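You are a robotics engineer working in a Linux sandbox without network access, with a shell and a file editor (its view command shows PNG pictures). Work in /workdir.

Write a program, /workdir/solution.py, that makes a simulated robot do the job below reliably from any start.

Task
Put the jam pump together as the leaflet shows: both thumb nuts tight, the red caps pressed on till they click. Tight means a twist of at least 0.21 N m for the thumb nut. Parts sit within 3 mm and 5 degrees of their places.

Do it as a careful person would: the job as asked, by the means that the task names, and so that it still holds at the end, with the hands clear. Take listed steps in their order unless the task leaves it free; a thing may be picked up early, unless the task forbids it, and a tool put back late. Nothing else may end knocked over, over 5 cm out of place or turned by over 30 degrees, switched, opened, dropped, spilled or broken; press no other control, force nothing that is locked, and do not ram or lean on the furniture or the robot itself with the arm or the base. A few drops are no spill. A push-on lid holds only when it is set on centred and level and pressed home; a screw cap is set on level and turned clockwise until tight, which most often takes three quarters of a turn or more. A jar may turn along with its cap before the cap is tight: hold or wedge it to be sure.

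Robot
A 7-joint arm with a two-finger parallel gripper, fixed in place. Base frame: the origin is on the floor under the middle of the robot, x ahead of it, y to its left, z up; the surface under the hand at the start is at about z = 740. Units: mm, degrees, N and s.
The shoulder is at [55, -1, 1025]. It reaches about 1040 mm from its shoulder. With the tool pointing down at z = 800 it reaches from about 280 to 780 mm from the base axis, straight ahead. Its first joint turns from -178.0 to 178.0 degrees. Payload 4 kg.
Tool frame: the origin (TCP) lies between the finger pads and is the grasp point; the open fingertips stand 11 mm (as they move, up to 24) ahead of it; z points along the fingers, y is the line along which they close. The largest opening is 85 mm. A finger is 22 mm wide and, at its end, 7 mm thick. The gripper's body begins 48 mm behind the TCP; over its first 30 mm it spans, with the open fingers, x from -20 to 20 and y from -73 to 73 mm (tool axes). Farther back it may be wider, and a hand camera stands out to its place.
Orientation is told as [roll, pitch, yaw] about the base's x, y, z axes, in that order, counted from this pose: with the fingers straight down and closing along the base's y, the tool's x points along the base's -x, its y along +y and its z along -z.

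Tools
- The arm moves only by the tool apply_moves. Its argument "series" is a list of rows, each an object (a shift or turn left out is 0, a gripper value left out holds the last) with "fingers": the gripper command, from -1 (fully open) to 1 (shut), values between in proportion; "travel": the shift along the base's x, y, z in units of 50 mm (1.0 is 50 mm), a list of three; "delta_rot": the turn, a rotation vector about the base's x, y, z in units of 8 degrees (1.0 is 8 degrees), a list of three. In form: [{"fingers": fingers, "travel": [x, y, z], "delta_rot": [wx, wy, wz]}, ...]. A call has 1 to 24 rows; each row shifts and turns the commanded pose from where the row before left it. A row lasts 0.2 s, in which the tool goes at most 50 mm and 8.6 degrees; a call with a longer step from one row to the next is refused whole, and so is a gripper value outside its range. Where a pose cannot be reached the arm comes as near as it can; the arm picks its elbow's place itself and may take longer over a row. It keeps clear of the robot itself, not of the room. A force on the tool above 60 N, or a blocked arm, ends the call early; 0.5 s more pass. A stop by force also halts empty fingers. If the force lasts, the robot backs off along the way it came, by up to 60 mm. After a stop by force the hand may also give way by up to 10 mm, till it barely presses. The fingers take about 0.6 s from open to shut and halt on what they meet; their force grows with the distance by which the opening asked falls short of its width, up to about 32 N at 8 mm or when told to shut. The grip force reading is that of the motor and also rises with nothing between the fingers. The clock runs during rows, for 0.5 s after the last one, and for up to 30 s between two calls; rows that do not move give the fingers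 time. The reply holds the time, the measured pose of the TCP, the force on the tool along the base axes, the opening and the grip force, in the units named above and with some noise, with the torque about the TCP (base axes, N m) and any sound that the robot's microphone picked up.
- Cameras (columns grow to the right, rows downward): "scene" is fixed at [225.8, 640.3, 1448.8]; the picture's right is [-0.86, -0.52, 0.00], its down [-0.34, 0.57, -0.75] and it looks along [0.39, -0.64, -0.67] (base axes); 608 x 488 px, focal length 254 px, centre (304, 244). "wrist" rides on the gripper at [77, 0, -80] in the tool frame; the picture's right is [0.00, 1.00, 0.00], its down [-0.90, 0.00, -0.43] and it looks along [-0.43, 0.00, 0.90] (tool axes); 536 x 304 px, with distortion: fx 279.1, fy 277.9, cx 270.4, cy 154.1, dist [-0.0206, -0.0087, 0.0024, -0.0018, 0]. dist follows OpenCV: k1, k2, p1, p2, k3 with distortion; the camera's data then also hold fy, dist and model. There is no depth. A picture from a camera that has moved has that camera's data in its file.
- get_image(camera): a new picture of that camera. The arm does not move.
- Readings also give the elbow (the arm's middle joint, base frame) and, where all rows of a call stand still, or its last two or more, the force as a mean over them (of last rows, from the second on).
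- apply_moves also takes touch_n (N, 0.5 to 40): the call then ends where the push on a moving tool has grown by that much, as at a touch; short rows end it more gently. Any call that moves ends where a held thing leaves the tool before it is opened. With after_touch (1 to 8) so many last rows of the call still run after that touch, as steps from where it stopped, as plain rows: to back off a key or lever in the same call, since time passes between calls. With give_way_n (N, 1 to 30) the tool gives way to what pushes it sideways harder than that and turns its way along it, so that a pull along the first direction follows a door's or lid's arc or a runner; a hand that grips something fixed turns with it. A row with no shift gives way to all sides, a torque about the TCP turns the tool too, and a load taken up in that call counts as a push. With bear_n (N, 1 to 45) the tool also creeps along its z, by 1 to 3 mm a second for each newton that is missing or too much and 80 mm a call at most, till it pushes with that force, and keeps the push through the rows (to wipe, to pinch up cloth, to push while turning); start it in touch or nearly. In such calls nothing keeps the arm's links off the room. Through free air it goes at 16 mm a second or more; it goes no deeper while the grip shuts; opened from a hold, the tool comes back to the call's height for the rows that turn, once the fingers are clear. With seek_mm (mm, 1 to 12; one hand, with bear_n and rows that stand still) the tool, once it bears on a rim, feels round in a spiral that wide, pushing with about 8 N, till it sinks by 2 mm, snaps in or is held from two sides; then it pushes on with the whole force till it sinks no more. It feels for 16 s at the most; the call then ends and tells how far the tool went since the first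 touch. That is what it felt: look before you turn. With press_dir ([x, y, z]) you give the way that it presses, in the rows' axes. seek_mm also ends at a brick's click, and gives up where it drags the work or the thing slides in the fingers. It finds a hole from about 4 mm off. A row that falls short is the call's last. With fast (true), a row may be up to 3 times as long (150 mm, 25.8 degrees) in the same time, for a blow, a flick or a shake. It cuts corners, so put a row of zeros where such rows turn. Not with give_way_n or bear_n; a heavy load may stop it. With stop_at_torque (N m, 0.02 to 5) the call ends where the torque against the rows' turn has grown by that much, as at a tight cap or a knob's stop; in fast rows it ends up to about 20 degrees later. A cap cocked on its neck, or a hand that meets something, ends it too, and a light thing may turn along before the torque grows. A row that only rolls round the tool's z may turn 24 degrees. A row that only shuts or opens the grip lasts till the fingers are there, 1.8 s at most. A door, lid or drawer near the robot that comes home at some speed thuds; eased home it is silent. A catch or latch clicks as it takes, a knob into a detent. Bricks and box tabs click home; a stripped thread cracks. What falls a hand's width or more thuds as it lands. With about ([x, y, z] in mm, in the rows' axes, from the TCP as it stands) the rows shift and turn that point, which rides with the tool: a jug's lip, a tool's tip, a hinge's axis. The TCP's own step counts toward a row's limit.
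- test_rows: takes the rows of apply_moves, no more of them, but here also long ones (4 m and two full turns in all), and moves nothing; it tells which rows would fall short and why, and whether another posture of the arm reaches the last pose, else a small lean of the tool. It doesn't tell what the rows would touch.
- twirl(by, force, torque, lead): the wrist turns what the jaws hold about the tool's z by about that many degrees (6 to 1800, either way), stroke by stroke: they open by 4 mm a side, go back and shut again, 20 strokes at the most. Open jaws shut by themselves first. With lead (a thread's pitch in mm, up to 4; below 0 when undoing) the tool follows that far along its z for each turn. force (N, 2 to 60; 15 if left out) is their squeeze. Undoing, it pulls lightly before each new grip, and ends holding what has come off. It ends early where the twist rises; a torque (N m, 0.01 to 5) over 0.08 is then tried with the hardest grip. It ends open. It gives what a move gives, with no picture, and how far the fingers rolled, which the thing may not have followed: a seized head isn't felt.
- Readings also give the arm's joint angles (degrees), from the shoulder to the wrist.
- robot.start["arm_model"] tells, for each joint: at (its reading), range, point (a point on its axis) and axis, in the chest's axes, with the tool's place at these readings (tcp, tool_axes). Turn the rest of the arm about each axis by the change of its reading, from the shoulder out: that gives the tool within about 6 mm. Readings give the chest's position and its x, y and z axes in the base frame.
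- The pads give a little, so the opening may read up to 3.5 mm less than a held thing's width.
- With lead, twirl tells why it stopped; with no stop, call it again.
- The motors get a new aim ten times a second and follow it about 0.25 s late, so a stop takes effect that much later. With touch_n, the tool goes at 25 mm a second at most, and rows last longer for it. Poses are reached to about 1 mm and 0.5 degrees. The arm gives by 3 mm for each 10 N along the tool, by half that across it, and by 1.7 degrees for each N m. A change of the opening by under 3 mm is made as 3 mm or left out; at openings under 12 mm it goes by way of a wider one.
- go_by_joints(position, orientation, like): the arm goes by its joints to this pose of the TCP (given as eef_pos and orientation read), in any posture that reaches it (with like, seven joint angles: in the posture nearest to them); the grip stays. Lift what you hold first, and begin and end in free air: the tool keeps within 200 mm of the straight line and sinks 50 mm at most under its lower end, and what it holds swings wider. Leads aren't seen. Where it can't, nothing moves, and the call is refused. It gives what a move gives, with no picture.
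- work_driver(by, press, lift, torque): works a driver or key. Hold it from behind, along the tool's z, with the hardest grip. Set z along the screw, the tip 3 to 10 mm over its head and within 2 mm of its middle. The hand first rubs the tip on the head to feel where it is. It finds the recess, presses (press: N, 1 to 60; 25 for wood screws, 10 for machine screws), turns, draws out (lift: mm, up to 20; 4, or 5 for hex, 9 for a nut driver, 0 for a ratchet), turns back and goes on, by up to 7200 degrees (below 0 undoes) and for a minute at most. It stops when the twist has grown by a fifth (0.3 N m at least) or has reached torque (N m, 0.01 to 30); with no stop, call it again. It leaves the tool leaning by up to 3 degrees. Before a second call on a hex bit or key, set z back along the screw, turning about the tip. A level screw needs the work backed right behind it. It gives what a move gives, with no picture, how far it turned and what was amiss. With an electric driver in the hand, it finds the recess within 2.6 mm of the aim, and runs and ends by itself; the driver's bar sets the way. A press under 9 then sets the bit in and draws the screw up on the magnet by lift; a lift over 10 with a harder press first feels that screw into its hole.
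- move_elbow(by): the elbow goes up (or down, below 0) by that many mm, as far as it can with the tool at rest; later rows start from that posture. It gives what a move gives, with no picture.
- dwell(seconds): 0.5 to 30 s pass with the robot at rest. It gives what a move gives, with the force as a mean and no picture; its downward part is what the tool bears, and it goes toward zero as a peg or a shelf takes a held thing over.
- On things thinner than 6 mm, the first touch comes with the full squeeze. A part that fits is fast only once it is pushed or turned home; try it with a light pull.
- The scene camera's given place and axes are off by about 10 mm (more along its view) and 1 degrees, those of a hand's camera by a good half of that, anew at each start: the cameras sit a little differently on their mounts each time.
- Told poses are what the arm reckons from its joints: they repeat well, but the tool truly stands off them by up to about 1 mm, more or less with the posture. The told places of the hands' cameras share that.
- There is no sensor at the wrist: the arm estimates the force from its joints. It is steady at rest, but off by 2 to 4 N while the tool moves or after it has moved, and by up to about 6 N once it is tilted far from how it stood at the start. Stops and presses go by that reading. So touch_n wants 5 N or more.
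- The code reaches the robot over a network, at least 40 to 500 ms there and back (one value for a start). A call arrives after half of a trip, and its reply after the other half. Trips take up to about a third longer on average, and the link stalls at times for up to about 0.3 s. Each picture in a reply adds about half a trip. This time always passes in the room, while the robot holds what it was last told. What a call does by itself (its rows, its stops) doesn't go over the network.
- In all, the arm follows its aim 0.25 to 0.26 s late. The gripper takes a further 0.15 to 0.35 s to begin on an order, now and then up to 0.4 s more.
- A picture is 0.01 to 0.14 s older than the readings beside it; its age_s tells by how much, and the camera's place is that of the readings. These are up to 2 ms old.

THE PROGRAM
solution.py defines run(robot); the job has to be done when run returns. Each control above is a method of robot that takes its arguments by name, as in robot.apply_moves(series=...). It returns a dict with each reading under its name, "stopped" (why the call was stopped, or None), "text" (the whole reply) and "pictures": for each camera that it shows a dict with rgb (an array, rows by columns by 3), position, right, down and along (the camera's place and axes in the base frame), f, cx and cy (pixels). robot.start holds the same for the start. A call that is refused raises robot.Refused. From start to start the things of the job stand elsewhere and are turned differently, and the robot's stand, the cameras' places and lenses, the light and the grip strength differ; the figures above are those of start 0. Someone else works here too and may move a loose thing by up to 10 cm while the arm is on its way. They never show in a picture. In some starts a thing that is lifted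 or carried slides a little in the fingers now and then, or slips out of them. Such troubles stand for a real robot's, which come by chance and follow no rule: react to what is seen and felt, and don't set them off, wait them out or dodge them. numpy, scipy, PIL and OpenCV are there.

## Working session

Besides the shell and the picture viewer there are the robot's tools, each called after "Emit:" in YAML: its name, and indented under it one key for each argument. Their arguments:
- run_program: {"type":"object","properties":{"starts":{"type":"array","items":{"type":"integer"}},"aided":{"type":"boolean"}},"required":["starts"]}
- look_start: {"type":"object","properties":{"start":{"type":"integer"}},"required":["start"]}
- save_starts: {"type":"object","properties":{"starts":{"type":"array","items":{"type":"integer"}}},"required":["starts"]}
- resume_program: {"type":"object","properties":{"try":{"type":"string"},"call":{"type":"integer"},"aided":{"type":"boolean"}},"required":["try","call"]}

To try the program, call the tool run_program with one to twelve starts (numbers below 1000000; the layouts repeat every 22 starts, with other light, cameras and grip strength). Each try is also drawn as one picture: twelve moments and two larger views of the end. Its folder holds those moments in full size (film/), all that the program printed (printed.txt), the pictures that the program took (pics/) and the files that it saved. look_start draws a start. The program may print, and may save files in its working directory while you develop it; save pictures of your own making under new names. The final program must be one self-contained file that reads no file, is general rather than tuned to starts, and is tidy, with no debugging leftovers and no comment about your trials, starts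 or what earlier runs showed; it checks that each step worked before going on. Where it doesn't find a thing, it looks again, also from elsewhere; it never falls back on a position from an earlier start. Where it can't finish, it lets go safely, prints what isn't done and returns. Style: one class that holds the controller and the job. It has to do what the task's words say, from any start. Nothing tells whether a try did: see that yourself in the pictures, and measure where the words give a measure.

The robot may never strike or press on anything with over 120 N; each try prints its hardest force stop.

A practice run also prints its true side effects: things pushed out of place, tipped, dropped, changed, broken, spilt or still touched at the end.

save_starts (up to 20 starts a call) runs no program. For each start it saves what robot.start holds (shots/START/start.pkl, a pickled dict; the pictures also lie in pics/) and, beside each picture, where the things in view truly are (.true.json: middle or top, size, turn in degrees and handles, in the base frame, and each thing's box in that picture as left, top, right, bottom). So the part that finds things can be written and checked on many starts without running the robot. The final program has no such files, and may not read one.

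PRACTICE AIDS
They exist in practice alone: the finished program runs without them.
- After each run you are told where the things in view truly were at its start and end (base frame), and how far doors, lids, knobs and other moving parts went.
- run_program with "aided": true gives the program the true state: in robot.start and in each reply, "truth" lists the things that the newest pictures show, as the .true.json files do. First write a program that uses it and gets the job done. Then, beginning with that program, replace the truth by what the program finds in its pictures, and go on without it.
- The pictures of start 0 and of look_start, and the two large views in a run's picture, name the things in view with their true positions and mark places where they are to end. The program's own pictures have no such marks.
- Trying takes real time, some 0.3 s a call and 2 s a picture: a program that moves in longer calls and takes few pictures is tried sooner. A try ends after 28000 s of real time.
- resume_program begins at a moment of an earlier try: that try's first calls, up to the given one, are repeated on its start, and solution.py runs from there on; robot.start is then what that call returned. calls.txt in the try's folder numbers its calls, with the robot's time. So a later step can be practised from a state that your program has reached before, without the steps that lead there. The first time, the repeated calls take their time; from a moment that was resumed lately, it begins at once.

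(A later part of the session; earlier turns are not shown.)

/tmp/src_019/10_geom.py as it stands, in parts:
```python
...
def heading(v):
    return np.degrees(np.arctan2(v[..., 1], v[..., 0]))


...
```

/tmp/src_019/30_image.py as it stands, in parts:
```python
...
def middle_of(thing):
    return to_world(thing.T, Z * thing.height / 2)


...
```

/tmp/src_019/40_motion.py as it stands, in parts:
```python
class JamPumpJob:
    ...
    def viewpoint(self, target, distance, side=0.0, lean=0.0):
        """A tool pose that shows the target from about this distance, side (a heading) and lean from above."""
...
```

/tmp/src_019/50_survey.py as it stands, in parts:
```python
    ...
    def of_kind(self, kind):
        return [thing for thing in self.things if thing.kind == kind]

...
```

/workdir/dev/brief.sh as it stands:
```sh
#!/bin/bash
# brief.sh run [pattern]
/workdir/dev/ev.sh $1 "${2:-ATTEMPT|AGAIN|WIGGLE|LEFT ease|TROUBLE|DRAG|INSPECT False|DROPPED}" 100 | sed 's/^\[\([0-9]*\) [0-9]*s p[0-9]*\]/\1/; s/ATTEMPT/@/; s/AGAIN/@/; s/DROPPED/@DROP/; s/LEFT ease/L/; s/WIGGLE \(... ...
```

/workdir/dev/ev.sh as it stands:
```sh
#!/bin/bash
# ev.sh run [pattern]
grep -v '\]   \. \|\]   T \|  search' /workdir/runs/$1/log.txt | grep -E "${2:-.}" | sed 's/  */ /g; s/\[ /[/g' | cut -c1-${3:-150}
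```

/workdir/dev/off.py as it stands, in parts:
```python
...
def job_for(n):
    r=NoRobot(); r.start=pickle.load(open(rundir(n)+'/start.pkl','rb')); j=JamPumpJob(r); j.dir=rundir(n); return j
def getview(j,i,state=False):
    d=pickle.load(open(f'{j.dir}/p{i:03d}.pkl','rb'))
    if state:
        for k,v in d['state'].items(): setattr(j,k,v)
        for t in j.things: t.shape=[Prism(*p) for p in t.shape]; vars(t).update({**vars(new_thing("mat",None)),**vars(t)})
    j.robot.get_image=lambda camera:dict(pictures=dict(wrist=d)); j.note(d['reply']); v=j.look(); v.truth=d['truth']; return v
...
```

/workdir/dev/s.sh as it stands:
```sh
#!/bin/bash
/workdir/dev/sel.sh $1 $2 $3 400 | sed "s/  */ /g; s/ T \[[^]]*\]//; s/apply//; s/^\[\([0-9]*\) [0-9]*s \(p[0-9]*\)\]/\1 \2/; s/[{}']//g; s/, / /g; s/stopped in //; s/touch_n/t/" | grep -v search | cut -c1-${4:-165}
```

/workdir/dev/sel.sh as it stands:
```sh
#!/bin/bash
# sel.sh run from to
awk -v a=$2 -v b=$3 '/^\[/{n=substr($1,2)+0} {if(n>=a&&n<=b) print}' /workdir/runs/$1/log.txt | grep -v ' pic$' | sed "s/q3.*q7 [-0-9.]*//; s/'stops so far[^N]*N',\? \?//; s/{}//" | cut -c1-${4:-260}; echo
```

```bash
cd /workdir; for s in 28 30 34 35 37 38 42 40 43; do echo "== $s"; dev/brief.sh 019_start$s; done; grep -h "CHECK piston" runs/01[89]_*/log.txt | grep -o " q[-0-9.]*" | tr -d ' q' | sort -n | tr '\n' ' '
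```

```text
== 28
180 piston 203 TROUBLE the part is not seen in its place
203 piston 207 NOT piston

== 30
121 cylinder 127 TROUBLE the part is no longer where it was
127 cylinder 131 NOT cylinde 150 TROUBLE the part slipped out of the fingers
292 clamp plate 313 W1.4 117.3 s2.1
389 thumb nut 401 TROUBLE the part slipped out of the fingers
758 yoke bar 772 TROUBLE the part slipped out of the fingers

== 34

== 35
23 @ seat plate 40 W1.4 124.0 s1.8
137 cylinder 144 TROUBLE the part is no longer where it was
144 cylinder 149 NOT cylinde
178 cylinder 179 TROUBLE the arm stopped on its way: out of reach

== 37
91 check valve 104 TROUBLE the part slipped out of the fingers
170 cylinder 181 TROUBLE the part slipped out of the fingers

== 38
23 @ seat plate 42 W1.4 51.3 s0.4 43 L 2.3
171 cylinder 184 TROUBLE the part slipped out of the fingers

== 42

== 40
139 cylinder 158 W1.4 55.8 s0.0 160 W1.9 55.0 s0.0 162 W2.4 55.1 s0.1 163 L 7.8 172 W1.4 55.7 s0.0 174 W1.9 52.9 s1.6
293 thumb nut 311 W1.4 141.3 s-0.1 313 W1.9 141.1 s0.1 315 W2.4 141.3 s-0.2 316 L 6.7 323 W1.4 141.2 s0.0 325 W1.9 141.0 s0.1 327 W2.4 141.2 s-0.1 328 L 7.4

== 43
27 @ seat plate 39 L 1.7
184 cylinder 199 L 8.3
299 thumb nut 305 TROUBLE the part is no longer where it was
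305 thumb nut 309 NOT thumb

-0.00 0.04 0.04 0.04 0.05 0.05 0.06 0.07 0.08 0.08 0.08 0.08 0.08 0.09 0.09 0.09 0.09 0.09 0.09 0.10 0.10 0.10 0.10 0.11 0.11 0.11 0.11 0.11 0.11 0.12 0.12 0.12 0.12 0.13 0.13 0.13 0.13 0.13 0.13 0.13 0.14 0.14 0.14 0.14 0.15 0.15 0.15 0.16 0.16 0.16 0.16 0.16 0.17 0.17 0.19 0.19 0.19 0.20 
```

```bash
cd /workdir; cat > /tmp/t25.py <<'E'
exec(open('/workdir/dev/off.py').read())
j=job_for('019_start25'); v=getview(j,38,True); print(j.gap,j.opening)
for p in j.of_kind('cylinder'):
    pl=middle_of(p); r=[]
    for side in range(0,360,30):
        try: T=j.viewpoint(pl,150+.55*p.span,heading(j.shoulder-pl)+side,42 if abs(p.T[2,2])<.6 else 28); r.append(round(norm((T@j.mount)[:3,3]-pl)))
        except RuntimeError: r.append(None)
    print(pl,r)
E
python3 /tmp/t25.py; dev/s.sh 019_start35 176 184; dev/ev.sh 019_start40 "." 150 | awk -F'[[ ]' '($2>=293 && $2<=345)' | grep -v WIGG
```

```text
32.4 31.7
[ 540.62 -288.04  780.36] [193, 193, 193, 193, 193, 193, 193, 193, 193, 193, 193, 193]
[ 678.13 -414.46  774.36] [193, 193, 193, 193, 193, 193, 193, 193, 193, 193, 193, 193]
[ 381.92 -301.44  757.61] [None, 193, 193, 193, 193, 193, 193, 193, 193, 193, 193, 193]
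177 p58 .  21 [477.8 125.1 900.1] [-27.1 10.5 142.3] F [ 0.3 -1.4 -0.9] gap 44.5 0.0 
178 p59 CHECK cylinde [524.92 149.83 820.36] ax0.0 h-90.0 q0.32L [-0.15 -0.19 0. ] ERR [-0.08 -0.17 -0.64] tilt 0 yaw 166.0
178 p59 ATTEMPT cylinder
179 p59 .  9 [404.9 399.5 865.2] [-26.1 8.4 170.3] F [ 0.2 -2. -0.9] gap 44.5 0.1 out of reach approached as far as the arm can: row 8 (row 8: joint 1 at its end (1 
179 p59 TROUBLE the arm stopped on its way: out of reach
180 p59 .  3 [404.0 399.3 1000.1] [-26.0 8.5 170.3] F [ 0.3 -1.2 -0.8] gap 44.5 0.0 
181 p59 .  4 [455.6 270.6 1040.2] [-26.1 8.4 170.3] F [-0.2 -0.5 -0.9] gap 44.5 0.1 
182 p59 . go_by 0 [507.2 143.6 1079.6] [-0.1 15.2 -162.4] F [0.2 0.2 0.3] gap 44.5 0.1 
182 p59 ATTEMPT cylinder
183 p59 .  10 [386.9 424.3 861.1] [-25.7 8.4 173.5] F [ 0.3 -0.6 0.9] gap 44.5 0.1 

[293 643s p87] CHECK clamp p [524.44 0.07 861.16] ax0.0 h-90.0 q0.34L [0.11 0.38 0. ] ERR [-0.56 0.07 0.16] tilt 0 yaw -90.0
[293 643s p87] ATTEMPT thumb nut
[297 652s p89] INSPECT True thumb n [492.5 -200.87 754.14] ax53.3 h119.1 q0.42f ERR [-0.5 0.13 1.14] tilt 52 yaw 31.0
[297 652s p89] PLAN thumb nut 0s cost 3.1 grip [13.34 0. 24.24] pitch -50 drop 8 span 29 q [-19. 43. -0. 100. 14. 38. -38.]
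[299 657s p90] SEEN [0.5 0. 0. ] ERR [-0.5 0.13 1.14] tilt 52 yaw 31.0
[303 664s p91] GRIP 0 d [3.49 0.03 -1.86] rot [-0. 7.99 -0. ] q [-0.13] ERR [1.29 -1.74 1.98] tilt 52 yaw 30.0
[307 673s p92] GRIP 3 d [0.2 0.04 0.72] rot [0. 0. 0.] q [-0.15] ERR [-0.02 1.67 -1.68] tilt 9 yaw 143.0
[316 699s p92] LEFT ease 6.7
[319 702s p93] GRIP 3 d [-0.07 0.07 -0.04] rot [-0. 0. -0.] q [-0.12] ERR [0.51 2.17 -0.92] tilt 8 yaw 144.0
[328 728s p93] LEFT ease 7.4
[331 730s p94] GRIP 3 d [-0.39 0.14 -0.25] rot [-0. 0. -0.] q [-0.1] ERR [-0.06 1.34 -0.59] tilt 6 yaw 144.0
[341 745s p96] CHECK thumb n [524.77 97.69 883.66] ax0.0 h-90.0 q0.14L [0.48 0.69 7.5 ] ERR [-0.23 -0.31 0.66] tilt 0 yaw 150.0
[344 752s p96] LEFT 15.8 of 18.5
[345 753s p96] FEEL 7.5
```

```bash
cd /workdir; wc -l src/*; cat src/00_head.py src/10_geom.py
```

```text
   85 src/00_head.py
  183 src/10_geom.py
   97 src/20_hand.py
  361 src/30_image.py
  289 src/40_motion.py
  264 src/50_survey.py
  231 src/60_handle.py
  192 src/70_job.py
 1702 total
"""Puts the jam pump together in the order of its leaflet.

The hand camera is calibrated on the kit itself. Every thing is a small solid model whose edges are
fitted to the pictures; grasps and paths are planned against these models. Units: mm, degrees, N.
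"""
from collections import namedtuple
from functools import cache
from itertools import product
from types import SimpleNamespace

import cv2
import numpy as np
from numpy.linalg import inv, norm
from scipy.spatial import KDTree
from scipy.spatial.transform import Rotation

X, Y, Z = np.eye(3)
RING = np.array([(np.cos(a), np.sin(a), 0) for a in np.arange(12) * np.pi / 6])
FINGERS_DOWN = np.diag([-1.0, 1.0, -1.0])
WIDEST = 85.0
TIME_LIMIT = 6000

# A shape is a list of prisms along its z; hy is None for a round one; holes are (x, y, radius).
Prism = namedtuple("Prism", "x y z0 z1 hx hy holes")
RIM, FAR_RIM, MOUTH, FAR_MOUTH, FLANK = range(5)
EDGE_WEIGHTS = np.array([1.0, 0.7, 1.4, 0.3, 0.7])


def box(length, width, z0, z1, x=0.0, y=0.0, holes=()):
    return Prism(x, y, z0, z1, length / 2, width / 2, tuple((at, 0.0, d / 2) for at, d in holes))


def rod(diameter, z0, z1, x=0.0, y=0.0, bore=0.0):
    return Prism(x, y, z0, z1, diameter / 2, None, ((x, y, bore / 2),) if bore else ())


PORTS, STUDS, CUPS = (-50, 0, 50), (-98, 98), (-60, 0, 60)
CUP_ROW, BOARD = 66, 6
THREAD, PITCH, TIGHT = 7.5, 1.25, 0.21
SHAPES = {
    "body": [box(268, 80, 0, BOARD), box(228, 56, BOARD, 46, holes=[(x, 12.5) for x in PORTS])]
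            + [rod(7.8, 46, 140, x) for x in STUDS] + [rod(11, BOARD, 9, x, y) for x in (-124, 124) for y in (-31, 31)]
            + [box(d, 12, 24 - d / 2, 24 + d / 2, x, y) for x in PORTS for d, y in ((14, -34), (9.5, -45))],
    "rack": [box(176, 200, 0, BOARD)] + [rod(38, BOARD, 21.5, x, CUP_ROW, 29.8) for x in CUPS]
            + [rod(21, BOARD, 24, x, -68, 12.2) for x in CUPS] + [rod(25, BOARD, 23, x, -2) for x in CUPS],
    "mat": [box(150, 200, 0, BOARD)],
    "rest": [box(10, 160, 0, 14, x) for x in (-75, 75)] + [box(140, 24, 0, 4)],
    "shut pads": [box(22, 11.4, -13.2, 20.8)],
    "leaflet": [box(421, 298, -2, 0, y=149)],
    "leaflet stand": [box(423, 298, -140, 0, y=149)],
    "next station": [box(400, 300, 0, 300, -680, 270), box(400, 90, 0, 55, -650, 95), box(400, 380, 0, 1, -640, -50)],
    "wall": [box(100, 1100, 0, 900, 585, -50)],
    "seat plate": [box(227.7, 51.7, 0, 10, holes=[(x, 37.5) for x in PORTS] + [(x, 9.5) for x in STUDS])],
    "clamp plate": [box(228, 48, 0, 10, holes=[(x, 13.5) for x in PORTS] + [(x, 9.4) for x in STUDS])],
    "yoke bar": [box(128, 24, 0, 12, holes=[(x, 9.4) for x in PORTS])],
    "check valve": [rod(10.4, 0, 15.8), rod(22.4, 15.8, 27.7)],
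    "cylinder": [rod(35.5, 0, 69, bore=27.8)],
    "piston": [rod(26.2, 0, 17.6), rod(11.3, 19, 91), rod(7.3, 91, 111.8), rod(5.2, 111.8, 112.5), rod(26.2, 18, 19),
               rod(26.3, 7, 8.4), rod(26.3, 14.3, 15.7)],
    "thumb nut": [rod(17, 0, 7, bore=8.3), rod(29.4, 7, 20, bore=8.3)],
    "rod cap": [rod(17.9, 0.3, 16.1), rod(8.2, 0, 1), rod(17.9, 8.6, 9.2)],
}
# Bores that show dark: their radius and the heights at which they are open.
BORES = {"cylinder": (14, (0, 69)), "rod cap": (4.1, (0,))}
OFF_LIMITS = ("leaflet stand", "next station", "wall")
COLOURS = {"seat plate": "blue", "check valve": "orange", "thumb nut": "brass", "yoke bar": "black",
           "rod cap": "red", "rack": "green", "mat": "green", "rest": "green"}
# How well the pictures bear out the edges of a part that is seen clearly.
CLEARLY = {"seat plate": 0.2, "check valve": 0.16, "cylinder": 0.13, "piston": 0.08, "clamp plate": 0.18,
           "thumb nut": 0.16, "yoke bar": 0.2, "rod cap": 0.16}
HUES = {"red": (-13, 17), "orange": (28, 24), "brass": (83, 27), "green": (168, 23), "blue": (220, 20)}

# One step of the leaflet: where along the body the parts go and how high they end, how far they slide
# in, how far above their places they may be let go, and the thing that shows where those places are.
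Step = namedtuple("Step", "kind places z entry drops guide")
STEPS = (Step("seat plate", (0,), 46, 94, (1, 3), "body"),
         Step("check valve", PORTS, 30, 16, (7, 9, 10.5), "body"),
         Step("cylinder", PORTS, 46, 12, (1,), "seat plate"),
         Step("piston", PORTS, 58, 58, (1, 8), "cylinder"),
         Step("clamp plate", (0,), 116, 55, (1,), "body"),
         Step("thumb nut", STUDS, 126, 14, (8,), "body"),
         Step("yoke bar", (0,), 150, 21, (1,), "clamp plate"),
         Step("rod cap", PORTS, 162, 9, (2,), "yoke bar"))
# Where the camera stands over the station (across, away) and how far the hand tilts to see all of it.
OVERVIEWS = ((280, 0, 27), (260, -210, 17), (0, -230, 15), (-260, -210, 17), (-280, 20, 27))


# ---------------------------------------------------------------- geometry

def unit(v):
    v = np.asarray(v, float)
    return v / np.maximum(np.linalg.norm(v, axis=-1, keepdims=True), 1e-12)


def turn(axis, degrees):
    """Rotation matrix about an axis."""
    return Rotation.from_rotvec(unit(axis) * np.radians(degrees)).as_matrix()


def turn_between(a, b):
    """The smallest rotation that takes direction a to direction b."""
    axis = np.cross(a, b)
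    if np.linalg.norm(axis) < 1e-9:
        axis = np.cross(a, X if abs(a[0]) < 0.9 else Y)
    return turn(axis, angle(a, b))


def rotvec(R):
    return Rotation.from_matrix(R).as_rotvec(degrees=True)


def angle(a, b):
    return np.degrees(np.arccos(np.clip((unit(a) * unit(b)).sum(-1), -1, 1)))


def wrap(degrees):
    return (degrees + 180) % 360 - 180


def heading(v):
    return np.degrees(np.arctan2(v[..., 1], v[..., 0]))


def pose(p=(0, 0, 0), R=None):
    T = np.eye(4)
    T[:3, 3] = p
    if R is not None:
        T[:3, :3] = R
    return T


def shifted(T, by):
    return pose(T[:3, 3] + by, T[:3, :3])


def to_world(T, points):
    return np.asarray(points, float) @ T[:3, :3].T + T[:3, 3]


def to_local(T, points):
    return (np.asarray(points, float) - T[:3, 3]) @ T[:3, :3]


def nudged(T, twist):
    """T shifted by twist[:3] and turned about its own origin by twist[3:] (radians)."""
    return pose(T[:3, 3] + twist[:3], Rotation.from_rotvec(twist[3:]).as_matrix() @ T[:3, :3])


def twist_between(A, B):
    return np.r_[B[:3, 3] - A[:3, 3], np.radians(rotvec(B[:3, :3] @ A[:3, :3].T))]


def between(A, B, mm, degrees):
    """Poses on the straight way from A to B (B included) in steps of at most mm and degrees."""
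    twist = twist_between(A, B)
    n = int(np.ceil(max(norm(twist[:3]) / mm, np.degrees(norm(twist[3:])) / degrees, 1e-6)))
    return [nudged(A, twist * (i + 1) / n) for i in range(n)]


def grid(radius, step):
    """Level shifts that fill a circle."""
    ticks = np.arange(-int(radius / step), int(radius / step) + 1) * step
    return np.array([(x, y, 0.0) for x, y in product(ticks, ticks) if np.hypot(x, y) <= radius])


def bounding_radius(shape):
    return max(np.hypot(np.hypot(abs(p.x) + p.hx, abs(p.y) + (p.hy or 0)), max(-p.z0, p.z1)) for p in shape)


def distance_to(shape, q):
    """Signed distance from points q, given in the shape's frame, to the shape with its holes filled."""
    best = np.full(q.shape[:-1], np.inf)
    for p in shape:
        x, y = np.abs(q[..., 0] - p.x), np.abs(q[..., 1] - p.y)
        if p.hy is None:
            side = np.hypot(x, y) - p.hx
        else:
            x, y = x - p.hx, y - p.hy
            side = np.hypot(np.maximum(x, 0), np.maximum(y, 0)) + np.minimum(np.maximum(x, y), 0)
        end = np.maximum(p.z0 - q[..., 2], q[..., 2] - p.z1)
        outside = np.hypot(np.maximum(side, 0), np.maximum(end, 0))
        best = np.minimum(best, outside + np.minimum(np.maximum(side, end), 0))
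    return best


def cast(shape, eye, rays):
    """Distance along unit rays from eye to the shape, all in the shape's frame; inf where they miss."""
    rays = np.where(np.abs(rays) < 1e-9, 1e-9, rays)
    flat = rays[:, 0] ** 2 + rays[:, 1] ** 2

    def slab(axis, low, high):
        a, b = (low - eye[axis]) / rays[:, axis], (high - eye[axis]) / rays[:, axis]
        return np.minimum(a, b), np.maximum(a, b)

    def disc(x, y, r):
        dx, dy = eye[0] - x, eye[1] - y
        middle = -(dx * rays[:, 0] + dy * rays[:, 1]) / flat
        square = middle ** 2 - (dx * dx + dy * dy - r * r) / flat
        half = np.where(square > 0, np.sqrt(np.abs(square)), -1.0)
        return middle - half, middle + half

    best = np.full(len(rays), np.inf)
    for p in shape:
        spans = [slab(2, p.z0, p.z1)]
        if p.hy is None:
            spans.append(disc(p.x, p.y, p.hx))
        else:
            spans += [slab(0, p.x - p.hx, p.x + p.hx), slab(1, p.y - p.hy, p.y + p.hy)]
        enter, leave = np.max([s[0] for s in spans], 0), np.min([s[1] for s in spans], 0)
        for hole in p.holes:
            a, b = disc(*hole)
            enter = np.where((a < enter) & (enter < b), b, enter)
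        best = np.where((enter < leave) & (enter > 0), np.minimum(best, enter), best)
    return best


def outline(shape, eye, step):
    """Points on the edges of a shape that face the eye, about step mm apart.

    Columns: point (0:3), tangent (3:6), way out of the material (6:9), kind of edge (9), prism (10).
    """
    rows = []

    def add(points, tangents, outward, kind, index):
        block = np.empty((len(points), 11))
        block[:, 0:3], block[:, 3:6], block[:, 6:9], block[:, 9:] = points, tangents, outward, (kind, index)
        rows.append(block)

    def spread(half):
        n = max(2, int(2 * half / step))
        return ((np.arange(n) + 0.5) / n * 2 - 1) * half

    def circle(x, y, r):
        a = np.linspace(0, 2 * np.pi, max(12, int(2 * np.pi * r / step)), endpoint=False)
        out = np.c_[np.cos(a), np.sin(a), 0 * a]
        return out * r + (x, y, 0), out

    for index, p in enumerate(shape):
        centre = np.array([p.x, p.y, 0.0])
        if p.hy is None:
            contours = [(*circle(p.x, p.y, p.hx), RIM)]
            toward = (eye - centre) * (1, 1, 0)
            graze = np.degrees(np.arccos(min(1.0, p.hx / max(norm(toward), 1e-6))))
            grazing = [turn(Z, s * graze) @ unit(toward) for s in (1, -1)] if graze > 10 else []
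            uprights = [(centre + out * p.hx, out) for out in grazing]
        else:
            contours = []
            for out, half, along in ((X, p.hx, p.hy), (-X, p.hx, p.hy), (Y, p.hy, p.hx), (-Y, p.hy, p.hx)):
                points = centre + out * half + spread(along)[:, None] * np.array([-out[1], out[0], 0])
                contours.append((points, np.tile(out, (len(points), 1)), RIM))
            corners = [(centre + (sx * p.hx, sy * p.hy, 0), np.array([sx, sy, 0.0]))
                       for sx in (1, -1) for sy in (1, -1)]
            uprights = [(c, out) for c, out in corners if ((eye - c) * out).max() > 0]
        for hole in p.holes:
            points, out = circle(*hole)
            contours.append((points, -out, MOUTH))
        for points, out, kind in contours:
            tangents = np.c_[-out[:, 1], out[:, 0], out[:, 2]]
            wall_seen = ((eye - points) * out).sum(1) > 0
            for z, sign in ((p.z1, 1), (p.z0, -1)):
                if (eye[2] - z) * sign > 0:
                    add(points + z * Z, tangents, out, kind, index)
                else:
                    add(points[wall_seen] + z * Z, tangents[wall_seen], sign * Z, kind + 1, index)
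        heights = ((p.z0 + p.z1) / 2 + spread((p.z1 - p.z0) / 2))[:, None] * Z
        for foot, out in uprights:
            add(foot + heights, Z, out, FLANK, index)
    return np.vstack(rows)
```

```bash
cd /workdir; cat src/20_hand.py src/40_motion.py
```

```text
# ---------------------------------------------------------------- the hand

def fingertip(gap):
    """How far the fingertips stand ahead of the TCP at this opening; they swing on a link."""
    return np.sqrt(57.5 ** 2 - (37 - (WIDEST - gap) / 2) ** 2) - 33.2


def hand_spheres(gap):
    """Spheres (x, y, z, radius) that fill fingers, gripper, camera and wrist, in the tool frame."""
    tip, pad = fingertip(gap), gap / 2
    finger = [(x, pad + 3.5, tip - 3.5 - z, 3.5) for x in (-7.5, -2.5, 2.5, 7.5) for z in range(0, 31, 6)]
    finger += [(x, pad + 8.5, tip - z, 5) for x in (-3, 3) for z in (11, 19, 27, 35)]
    finger += [(x, pad + y, tip - z, 9) for x in (-9, 0, 9) for y, z in ((8, 46), (20, 49))]
    for x, k in product((-9, 9), (0, 0.33, 0.67, 1)):
        finger.append((x, (1 - k) * (pad + 21) + k * 58, (1 - k) * (tip - 54) - k * (66 + gap / 4), 10))
        finger.append((x, (1 - k) * (pad + 6) + k * 13, (1 - k) * (tip - 50) - k * 80, 9))
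    body = [(0, -15, -68, 20), (0, 15, -68, 20), (0, 0, -112, 40), (0, 0, -140, 42), (84, 0, -93, 21),
            (55, 0, -110, 11), (-44, 0, -97, 21), (-44, 0, -115, 21), (0, 0, -185, 72)]
    body += [(0, 0, z, 50) for z in (-230, -270, -310)]
    return np.array(finger + [(x, -y, z, r) for x, y, z, r in finger] + body, float)


def finger_shape(gap):
    """What the fingers hide from the hand camera, with a little to spare, in the tool frame."""
    tip, pad = fingertip(gap), gap / 2
    return [prism for s in (1, -1) for prism in (
        box(24, 9.5, tip - 38, tip + 1.5, y=s * (pad + 3.5)), box(19, 9, tip - 38, tip - 2, y=s * (pad + 12)),
        box(40, 18, tip - 75, tip - 38, y=s * (pad + 7)), box(30, 20, tip - 75, tip - 41, y=s * (pad + 23)),
        box(30, 40, -90, tip - 52, y=s * (pad + 30)))]


@cache
def hull_of(kind):
    """Points on the surface of a kind of thing."""
    points = []
    for p in SHAPES[kind]:
        if p.hy is None:
            around = p.hx * RING[:, :2]
        else:
            around = product(np.linspace(-p.hx, p.hx, int(p.hx / 4.5) + 2), (-p.hy, 0, p.hy))
        levels = np.linspace(p.z0, p.z1, int((p.z1 - p.z0) / 14) + 2)
        points += [(p.x + x, p.y + y, z) for (x, y), z in product(around, levels)]
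    return np.array(points)


def gripped(kind):
    """The prism by which a kind of part is held."""
    return SHAPES[kind][int(kind in ("check valve", "piston", "thumb nut"))]


def width_of(kind):
    return 2 * (gripped(kind).hy or gripped(kind).hx)


def spins_of(kind):
    """Turns about its own z that leave a part as it is."""
    return np.array([pose(R=turn(Z, a)) for a in range(0, 360, 180 if gripped(kind).hy else 15)])


def symmetries_of(kind):
    spins, flip = spins_of(kind), pose(Z * gripped(kind).z1, turn(X, 180))
    return np.vstack([spins, flip @ spins]) if len(SHAPES[kind]) == 1 else spins


@cache
def grips_of(kind):
    """Ways to have a part between the pads: the tool's pose in the part's frame as it is held and as it is
    taken, the width that the fingers then span, and how poor a hold it is. A plate or bar that is hard to
    reach may be taken askew: it lines up with the pads as they shut.
    """
    p, width = gripped(kind), width_of(kind)
    tip, spheres, middle = fingertip(width), hand_spheres(width), Z * (p.z0 + p.z1) / 2
    face = np.array(list(product(np.arange(-p.hx, p.hx) if p.hy else [0], [0], np.linspace(p.z0, p.z1, 30))))
    askew = [(0, 0)]
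    if p.hy:
        contacts = product([middle + X * x for x in (0, -20, 20, -45, 45)], [0], (-2, 0, 1.5, 3, 5, 8))
        askew += [(0, roll) for roll in (-9, -6, -3, 3, 6, 9)]
        askew += [(sign * skew, 0) for sign in (1, -1) for skew in (10, 20, 30, 40, 50) if skew * p.hx < 3300]
    elif p.z1 - p.z0 > 30:
        contacts = product([Z * z for z in np.arange(p.z1 - 6, p.z0, -11)], (0, -5, 5), (5, 12))
    else:
        contacts = product([middle], (0, -3, 3, -6, 6, -9, 9), (-1, 1, 3, 5, 8))
    ways = []
    for (spot, across, depth), pitch in product(contacts, range(-170, 181, 10)):
        R = FINGERS_DOWN @ turn(Y, pitch)
        T = pose(spot - R @ (across, 0, tip - depth), R)
        on_pad = to_local(T, face)
        hold = np.minimum(11 - np.abs(on_pad[:, 0]), tip - on_pad[:, 2]).max()
        if hold > 3.5 and (distance_to(SHAPES[kind], to_world(T, spheres[:, :3])) - spheres[:, 3]).min() > -0.3:
            cost = 0.12 * (11 - hold) ** 2 + 0.1 * (12 - depth) + 0.15 * abs(spot[0])
            for skew, roll in askew[:1 if spot[0] else None]:
                taken = pose(spot, turn(Z, skew) @ turn(X, roll)) @ pose(-spot) @ T
                span = (width + 24 * np.sin(np.radians(abs(skew)))) / np.cos(np.radians(skew)) + abs(roll) / 6
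                ways.append((T, taken, span, cost + 0.4 * abs(roll) + 0.2 * abs(skew) + 4 * bool(skew)))
    return [np.array(column) for column in zip(*ways)]


class JamPumpJob:
    """The controller and the job. A RuntimeError stands for a step that did not work."""

    def __init__(self, robot):
        self.robot = robot
        self.note(robot.start)
        self.aim = self.tool.copy()
        self.opening = WIDEST
        model = robot.start["arm_model"]
        points = np.array(model["point"]) + robot.start["chest position"]
        self.shoulder = np.r_[points[0, :2], points[1, 2]]
        self.upper_arm, self.forearm = norm(points[3] - points[1]), norm(points[5] - points[3])
        self.hand_length = norm(self.tool[:3, 3] - points[5])
        self.told_mount = inv(self.tool) @ camera_pose(robot.start["pictures"]["wrist"])
        self.mount = self.told_mount.copy()
        self.table = 740.0
        self.balance = None
        self.things = []
        self.held = None
        self.clicked = False
        self.station = self.body = self.rack = None

    # ------------------------------------------------------------ the robot

    def note(self, reply):
        self.reply = reply
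        R = Rotation.from_euler("xyz", reply["orientation"], degrees=True).as_matrix() @ FINGERS_DOWN
        self.tool = pose(reply["eef_pos"], R)
        self.gap = reply["finger_gap"]
        self.force = np.array(reply.get("mean force", reply["force"]), float)

    def command(self, control, **arguments):
        try:
            reply = getattr(self.robot, control)(**arguments)
        except self.robot.Refused as refusal:
            raise RuntimeError(f"{control} was refused: {refusal}") from refusal
        if "eef_pos" in reply:
            self.note(reply)
        self.clicked |= any(sound in str(reply.get("heard")) for sound in ("snap", "click"))
        return reply

    def follow(self, poses, rest=0, **options):
        """Runs through the poses, one a row, then rests for some rows. Tells whether it got to the end."""
        poses = list(poses)
        poses += [poses[-1] if poses else self.aim] * rest
        fingers = float(np.clip(1 - 2 * self.opening / WIDEST, -1, 1))
        for first in range(0, len(poses), 24):
            rows, last = [], self.aim
            for T in poses[first:first + 24]:
                rows.append({"fingers": fingers, "travel": ((T[:3, 3] - last[:3, 3]) / 50).round(6).tolist(),
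                             "delta_rot": (rotvec(T[:3, :3] @ last[:3, :3].T) / 8).round(6).tolist()})
                last = T
            reply = self.command("apply_moves", series=rows, **options)
            ended = bool(reply["stopped"]) or "out of reach" in reply["text"]
            if ended and "on the row's line" in reply["text"]:
                asked, made = twist_between(self.aim, last), self.tool[:3, 3] - self.aim[:3, 3]
                self.aim = nudged(self.aim, asked * (unit(asked[:3]) @ made) / max(norm(asked[:3]), 0.1))
            else:
                self.aim = self.tool.copy() if ended else last
            if self.held and ("left the tool" in reply["text"] or self.gap < width_of(self.held.kind) - 5):
                self.held.T, self.held.lost = self.tool @ self.held.grip, True
                self.held = None
                raise RuntimeError("the part slipped out of the fingers")
            if ended:
                return False
        return True

    def move(self, goal, mm=45.0, rest=0, **options):
        return self.follow(between(self.aim, goal, mm, 8.0), rest, **options)

    def set_opening(self, opening):
        self.opening = opening
        self.follow([], rest=1)

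    def settle(self, goal, point=(0, 0, 0), mm=0.5, degrees=2.0):
        """Goes to the goal in free air and corrects the aim until a point that rides with the tool is there."""
        self.move(goal)
        for _ in range(3):
            miss = to_world(goal, point) - to_world(self.tool, point)
            twist = rotvec(goal[:3, :3] @ self.tool[:3, :3].T)
            if norm(miss) > 5 or norm(miss * (1, 1, 0.6)) < mm and abs(twist[2]) < degrees and norm(twist) < 0.9:
                return
            twist = 0.7 * np.radians(twist * (1 if norm(twist[:2]) > 0.5 else Z))
            self.move(nudged(self.aim, np.r_[0.7 * miss - np.cross(twist, self.tool[:3, :3] @ point), twist]))

    def advance(self, shift, push=8.0, mm=10.0):
        """Goes on by a shift for as long as a light push gets anywhere. Gives the part of the way that is left."""
        way, goal, end = unit(shift), shifted(self.aim, shift), self.tool[:3, 3] + shift
        for _ in range(6):
            before = self.tool[:3, 3]
            if self.move(goal, mm, touch_n=push) or way @ (self.tool[:3, 3] - before) < 1:
                break
        return way @ (end - self.tool[:3, 3])

    def wiggle(self, way, mm):
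        """Bears lightly on the held part, the given way, and feels round with it for where it gives."""
        beat = np.arange(1, 24)[:, None]
        shifts = mm * np.sin(0.9 * beat) * (np.cos(0.2 * beat) * X + np.sin(0.2 * beat) * Y) + 1.8 * way
        twists = np.sin(1.3 * beat) * Z * (0 if is_round(self.held) else 1.3 * mm / self.held.span)
        self.follow([nudged(self.aim, twist) for twist in np.c_[shifts, twists]] + [shifted(self.aim, 1.8 * way)])

    def ease(self, goal, push=7.0):
        """Slides the held part on to an aim, wiggling it wherever it catches. Gives the part of the way that is left."""
        shift = goal[:3, 3] - self.aim[:3, 3]
        way, end, left, catches = unit(shift), self.tool[:3, 3] + shift, norm(shift), 0
        for _ in range(10):
            arrived = self.move(goal, 5, touch_n=push)
            before, left = left, way @ (end - self.tool[:3, 3])
            catches = catches + 1 if before - left < 7 else 1
            if arrived or left < 1.8 or catches > 3:
                break
            self.wiggle(way, 0.9 + 0.5 * catches)
        return left

    def roll(self, degrees, lead=0.0, pace=23.5, **options):
        """Rolls the tool about its z, following a thread of this lead. Gives how many degrees it got."""
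        start, steps = self.tool, np.linspace(0, degrees, int(abs(degrees) / pace) + 2)[1:]
        if self.follow([self.aim @ pose(Z * lead * a / 360, turn(Z, a)) for a in steps], **options):
            return degrees
        return degrees / 2 + wrap(heading(self.tool[:3, 0] @ start[:3, :3]) - degrees / 2)

    def back_off(self, mm=40.0):
        self.move(self.aim @ pose(-Z * mm), mm=20)

    # ------------------------------------------------------------ reach and room

    def posture(self, poses):
        """Joint angles, elbow and wrist for tool poses (n, 4, 4), with the elbow straight up."""
        R = poses[:, :3, :3]
        wrist = poses[:, :3, 3] - R[:, :, 2] * self.hand_length
        arm, a, b = wrist - self.shoulder, self.upper_arm, self.forearm
        q1 = np.arctan2(arm[:, 1], arm[:, 0])
        q4 = np.arccos(np.clip(((arm ** 2).sum(1) - a * a - b * b) / (2 * a * b), -1, 1))
        q2 = np.arctan2(norm(arm[:, :2], axis=1), arm[:, 2]) - np.arctan2(b * np.sin(q4), a + b * np.cos(q4))
        M = Rotation.from_euler("ZY", np.c_[q1, q2 + q4]).inv().as_matrix() @ R * (-1, -1, 1)
        joints = np.c_[q1, q2, 0 * q1, q4, -np.arctan2(M[:, 1, 2], M[:, 0, 2]),
                       np.arccos(np.clip(M[:, 2, 2], -1, 1)), -np.arctan2(M[:, 2, 1], -M[:, 2, 0])]
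        bent_back = np.abs(joints[:, 4]) > 1.8
        joints[bent_back, 4:] = np.radians(wrap(np.degrees(joints[bent_back, 4:]) * (1, -1, 1) + (180, 0, 180)))
        elbow = self.shoulder + a * np.c_[np.sin(q2) * np.cos(q1), np.sin(q2) * np.sin(q1), np.cos(q2)]
        return np.degrees(joints), elbow, wrist

    def reachable(self, poses):
        q = self.posture(np.array(poses))[0]
        in_range = ((q > (-165, -60, -1, 14, -105, -55, -164)) & (q < (165, 120, 1, 142, 105, 113, 164))).all(1)
        roll = q[:, 6] + q[:, 4] * np.cos(np.radians(q[:, 5]))
        return in_range & (np.abs(roll) < 164) & ((q[:, 5] > -12) | (np.abs(q[:, 4]) < 35))

    def clearance(self, centres, radii=0.0, ignore=(), table=True):
        """The room around spheres in the base frame, counted up to 60 mm."""
        room = np.minimum(centres[..., 2] - self.table - radii, 60) if table else np.full(centres.shape[:-1], 60.0)
        radii = np.broadcast_to(radii, room.shape)
        for thing in self.things:
            if thing is self.held or thing.lost or any(thing is other for other in ignore):
                continue
            near = norm(centres - thing.T[:3, 3], axis=-1) - radii < thing.radius + 60
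            near &= centres[..., 2] - radii < top_of(thing) + 60
            if near.any():
                distance = distance_to(thing.shape, to_local(thing.T, centres[near])) - radii[near]
                room[near] = np.minimum(room[near], distance)
        return room

    def hand_room(self, poses, gap, ignore=(), table=True):
        """The least room around hand and forearm at each pose. All but the fingers keep 5 mm more."""
        poses, spheres = np.array(poses), hand_spheres(gap)
        centres = spheres[:, :3] @ poses[:, :3, :3].transpose(0, 2, 1) + poses[:, None, :3, 3]
        _, elbow, wrist = self.posture(poses)
        forearm = wrist[:, None] + np.array([0.2, 0.4, 0.7])[:, None] * (elbow - wrist)[:, None]
        radii = np.r_[spheres[:, 3] + 5 * (spheres[:, 3] > 15), 58, 58, 58]
        return self.clearance(np.concatenate([centres, forearm], 1), radii, ignore, table).min(1)

    def part_room(self, thing, poses, ignore=(), table=True):
        """The least room around a part at each of its poses."""
        poses = np.array(poses)
        points = hull_of(thing.kind) @ poses[:, :3, :3].transpose(0, 2, 1) + poses[:, None, :3, 3]
        return self.clearance(points, 0.0, (thing, *ignore), table).min(1)

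    def swing(self, start, goal):
        """Poses from start to goal round the shoulder, with the wrist rolling the way that its range allows."""
        def split(T):
            arm = T[:3, 3] - self.shoulder
            local = turn(Z, -heading(arm)) @ T[:3, :3]
            lean = turn_between(-Z, local[:, 2])
            joint = self.posture(T[None])[0][0, 6]
            roll = joint + wrap(heading((lean.T @ local)[:, 0]) - joint)
            return np.r_[heading(arm), norm(arm[:2]), T[2, 3], roll, rotvec(lean)]

        def join(s):
            R = Rotation.from_rotvec(s[4:], degrees=True).as_matrix() @ turn(Z, s[3] + 180) @ FINGERS_DOWN
            return pose(np.r_[self.shoulder[:2], s[2]] + turn(Z, s[0]) @ X * s[1], turn(Z, s[0]) @ R)

        a, b = split(start), split(goal)
        rough = [join(a + (b - a) * k) for k in np.linspace(0, 1, 7)]
        pace = max(max(norm(B[:3, 3] - A[:3, 3]) / 47, norm(rotvec(B[:3, :3] @ A[:3, :3].T)) / 8.1)
                   for A, B in zip(rough, rough[1:]))
        n = max(1, int(np.ceil(6 * pace)))
        return [join(a + (b - a) * (i + 1) / n) for i in range(n)]

    def raised(self, T, height):
        """The pose lifted to at least this height, and drawn in as far as the arm's length then asks."""
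        T = shifted(T, Z * max(0.0, height - T[2, 3]))
        arm = T[:3, 3] - T[:3, 2] * self.hand_length - self.shoulder
        span = np.sqrt(max((self.upper_arm + self.forearm - 5) ** 2 - arm[2] ** 2, 0))
        return shifted(T, -unit(arm * (1, 1, 0)) * max(0.0, norm(arm[:2]) - span))

    def travel(self, goal):
        """Goes to the goal through free air: up as far as needed, across and down."""
        def room_at(poses):
            room = self.hand_room(poses, max(self.gap, self.opening))
            if self.held:
                room = np.minimum(room, self.part_room(self.held, np.array(poses) @ self.held.grip))
            return room

        if norm(self.tool[:3, 3] - self.aim[:3, 3]) > 1.5 or norm(rotvec(self.tool[:3, :3] @ self.aim[:3, :3].T)) > 1:
            self.aim = self.tool.copy()
        wanted = min(18.0, room_at([self.aim, goal]).min() - 1)
        best, most = None, -np.inf
        low = min(self.aim[2, 3], goal[2, 3])
        if not self.held and norm(goal[:2, 3] - self.aim[:2, 3]) > 150:
            low = max(low, self.table + 115)
        for height in np.arange(low, max(low, self.table + 400) + 1, 25):
            up, over = self.raised(self.aim, height), self.raised(goal, height)
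            across = self.swing(up, over)
            path = [*between(self.aim, up, 45, 8), up] if up[2, 3] > self.aim[2, 3] else []
            path += across + ([over] if over[2, 3] > goal[2, 3] else []) + between(over, goal, 45, 8)
            fine = [T for A, B in zip([self.aim] + path, path) for T in between(A, B, 16, 4.5)]
            from_ends = [min(norm(T[:2, 3] - E[:2, 3]) for E in (self.aim, goal)) for T in fine]
            spare = (room_at(fine) - np.minimum(wanted + 0.4 * np.array(from_ends), 22)).min()
            if spare > most:
                best, most = path, spare
            if spare >= 0:
                break
        if most < -14:
            raise RuntimeError("there is no free way for the hand")
        path = [T for A, B in zip([self.aim] + best, best) for T in between(A, B, 49.5, 8.5)]
        if not self.follow(path):
            raise RuntimeError(f"the arm stopped on its way: {self.reply['stopped'] or 'out of reach'}")

    def straighten_arm(self):
        """Brings elbow and wrist back to the posture that the planning expects, if they have drifted from it."""
        joints, elbow, _ = self.posture(self.tool[None])
        if norm(elbow[0] - self.reply["elbow"]) > 130 or abs(joints[0, 4] - self.reply["joint angles"][4]) > 90:
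            bearing = heading(self.body.T[:3, 3] - self.shoulder)
            goal = pose(np.r_[self.shoulder[:2], self.table + 340] + turn(Z, bearing) @ X * 470,
                        turn(Z, bearing) @ turn(Y, -15) @ turn(Z, 180) @ FINGERS_DOWN)
            self.move(self.raised(self.aim, self.table + 260))
            self.move(pose((self.aim[:3, 3] + goal[:3, 3]) / 2, self.aim[:3, :3]))
            self.go_by_joints(goal)

    def go_by_joints(self, goal):
        angles = Rotation.from_matrix(goal[:3, :3] @ FINGERS_DOWN).as_euler("xyz", degrees=True)
        self.command("go_by_joints", position=goal[:3, 3].tolist(), orientation=angles.tolist(),
                     like=self.posture(goal[None])[0][0].tolist())
        self.aim = goal if norm(self.tool[:3, 3] - goal[:3, 3]) < 2 else self.tool.copy()

    def effort(self, poses):
        """About how many seconds it takes to get to each pose."""
        now = self.posture(self.aim[None])[0]
        return (np.abs(self.posture(np.array(poses))[0] - now) / (25, 25, 25, 40, 40, 40, 40)).max(1)

    def pointing_down_at(self, point, gap, ignore=()):
        """The upright tool pose that has its fingertips at a point and most room around the hand."""
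        poses = np.array([pose(point + Z * fingertip(gap), turn(Z, a) @ FINGERS_DOWN) for a in range(0, 360, 10)])
        room = self.hand_room(poses @ pose(-Z * 12), max(gap, self.opening), ignore)
        costs = self.effort(poses) + np.abs(self.posture(poses)[0][:, 6]) / 60 - np.minimum(room, 12)
        return poses[np.argmin(costs + 100 * ~self.reachable(poses))]

    def viewpoint(self, target, distance, side=0.0, lean=0.0):
        """A tool pose that shows the target from about this distance, side (a heading) and lean from above."""
        poses, costs = [], []
        wish = turn(Z, side) @ turn(Y, lean) @ Z
        inward = unit((self.shoulder - target) * (1, 1, 0))
        for pull, scale, inset in product((0, 0.2, 0.45, 0.8), (1, 1.25, 1.6), (10, 21)):
            back = unit(wish + pull * (inward + 0.5 * Z))
            base = turn_between(-Z, -back) @ FINGERS_DOWN @ turn(Y, inset)
            for R in Rotation.from_rotvec(np.outer(np.arange(0, 360, 15), back), degrees=True).as_matrix() @ base:
                poses.append(pose(target + back * distance * scale - R @ self.mount[:3, 3], R))
                costs.append(12 * pull + 8 * (scale - 1) + 0.3 * (inset < 15) + 4 * (1 + R[2, 2]))
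        poses = np.array(poses)
        costs = costs + 0.6 * self.effort(poses) + np.abs(self.posture(poses)[0][:, 6]) / 200
        usable = self.reachable(poses)
        poses = poses[usable][np.argsort(costs[usable])]
        for first in range(0, len(poses), 24):
            free = self.hand_room(poses[first:first + 24], max(self.gap, self.opening)) > 18
            if free.any():
                return poses[first + free.argmax()]
        raise RuntimeError("a place cannot be looked at")
```

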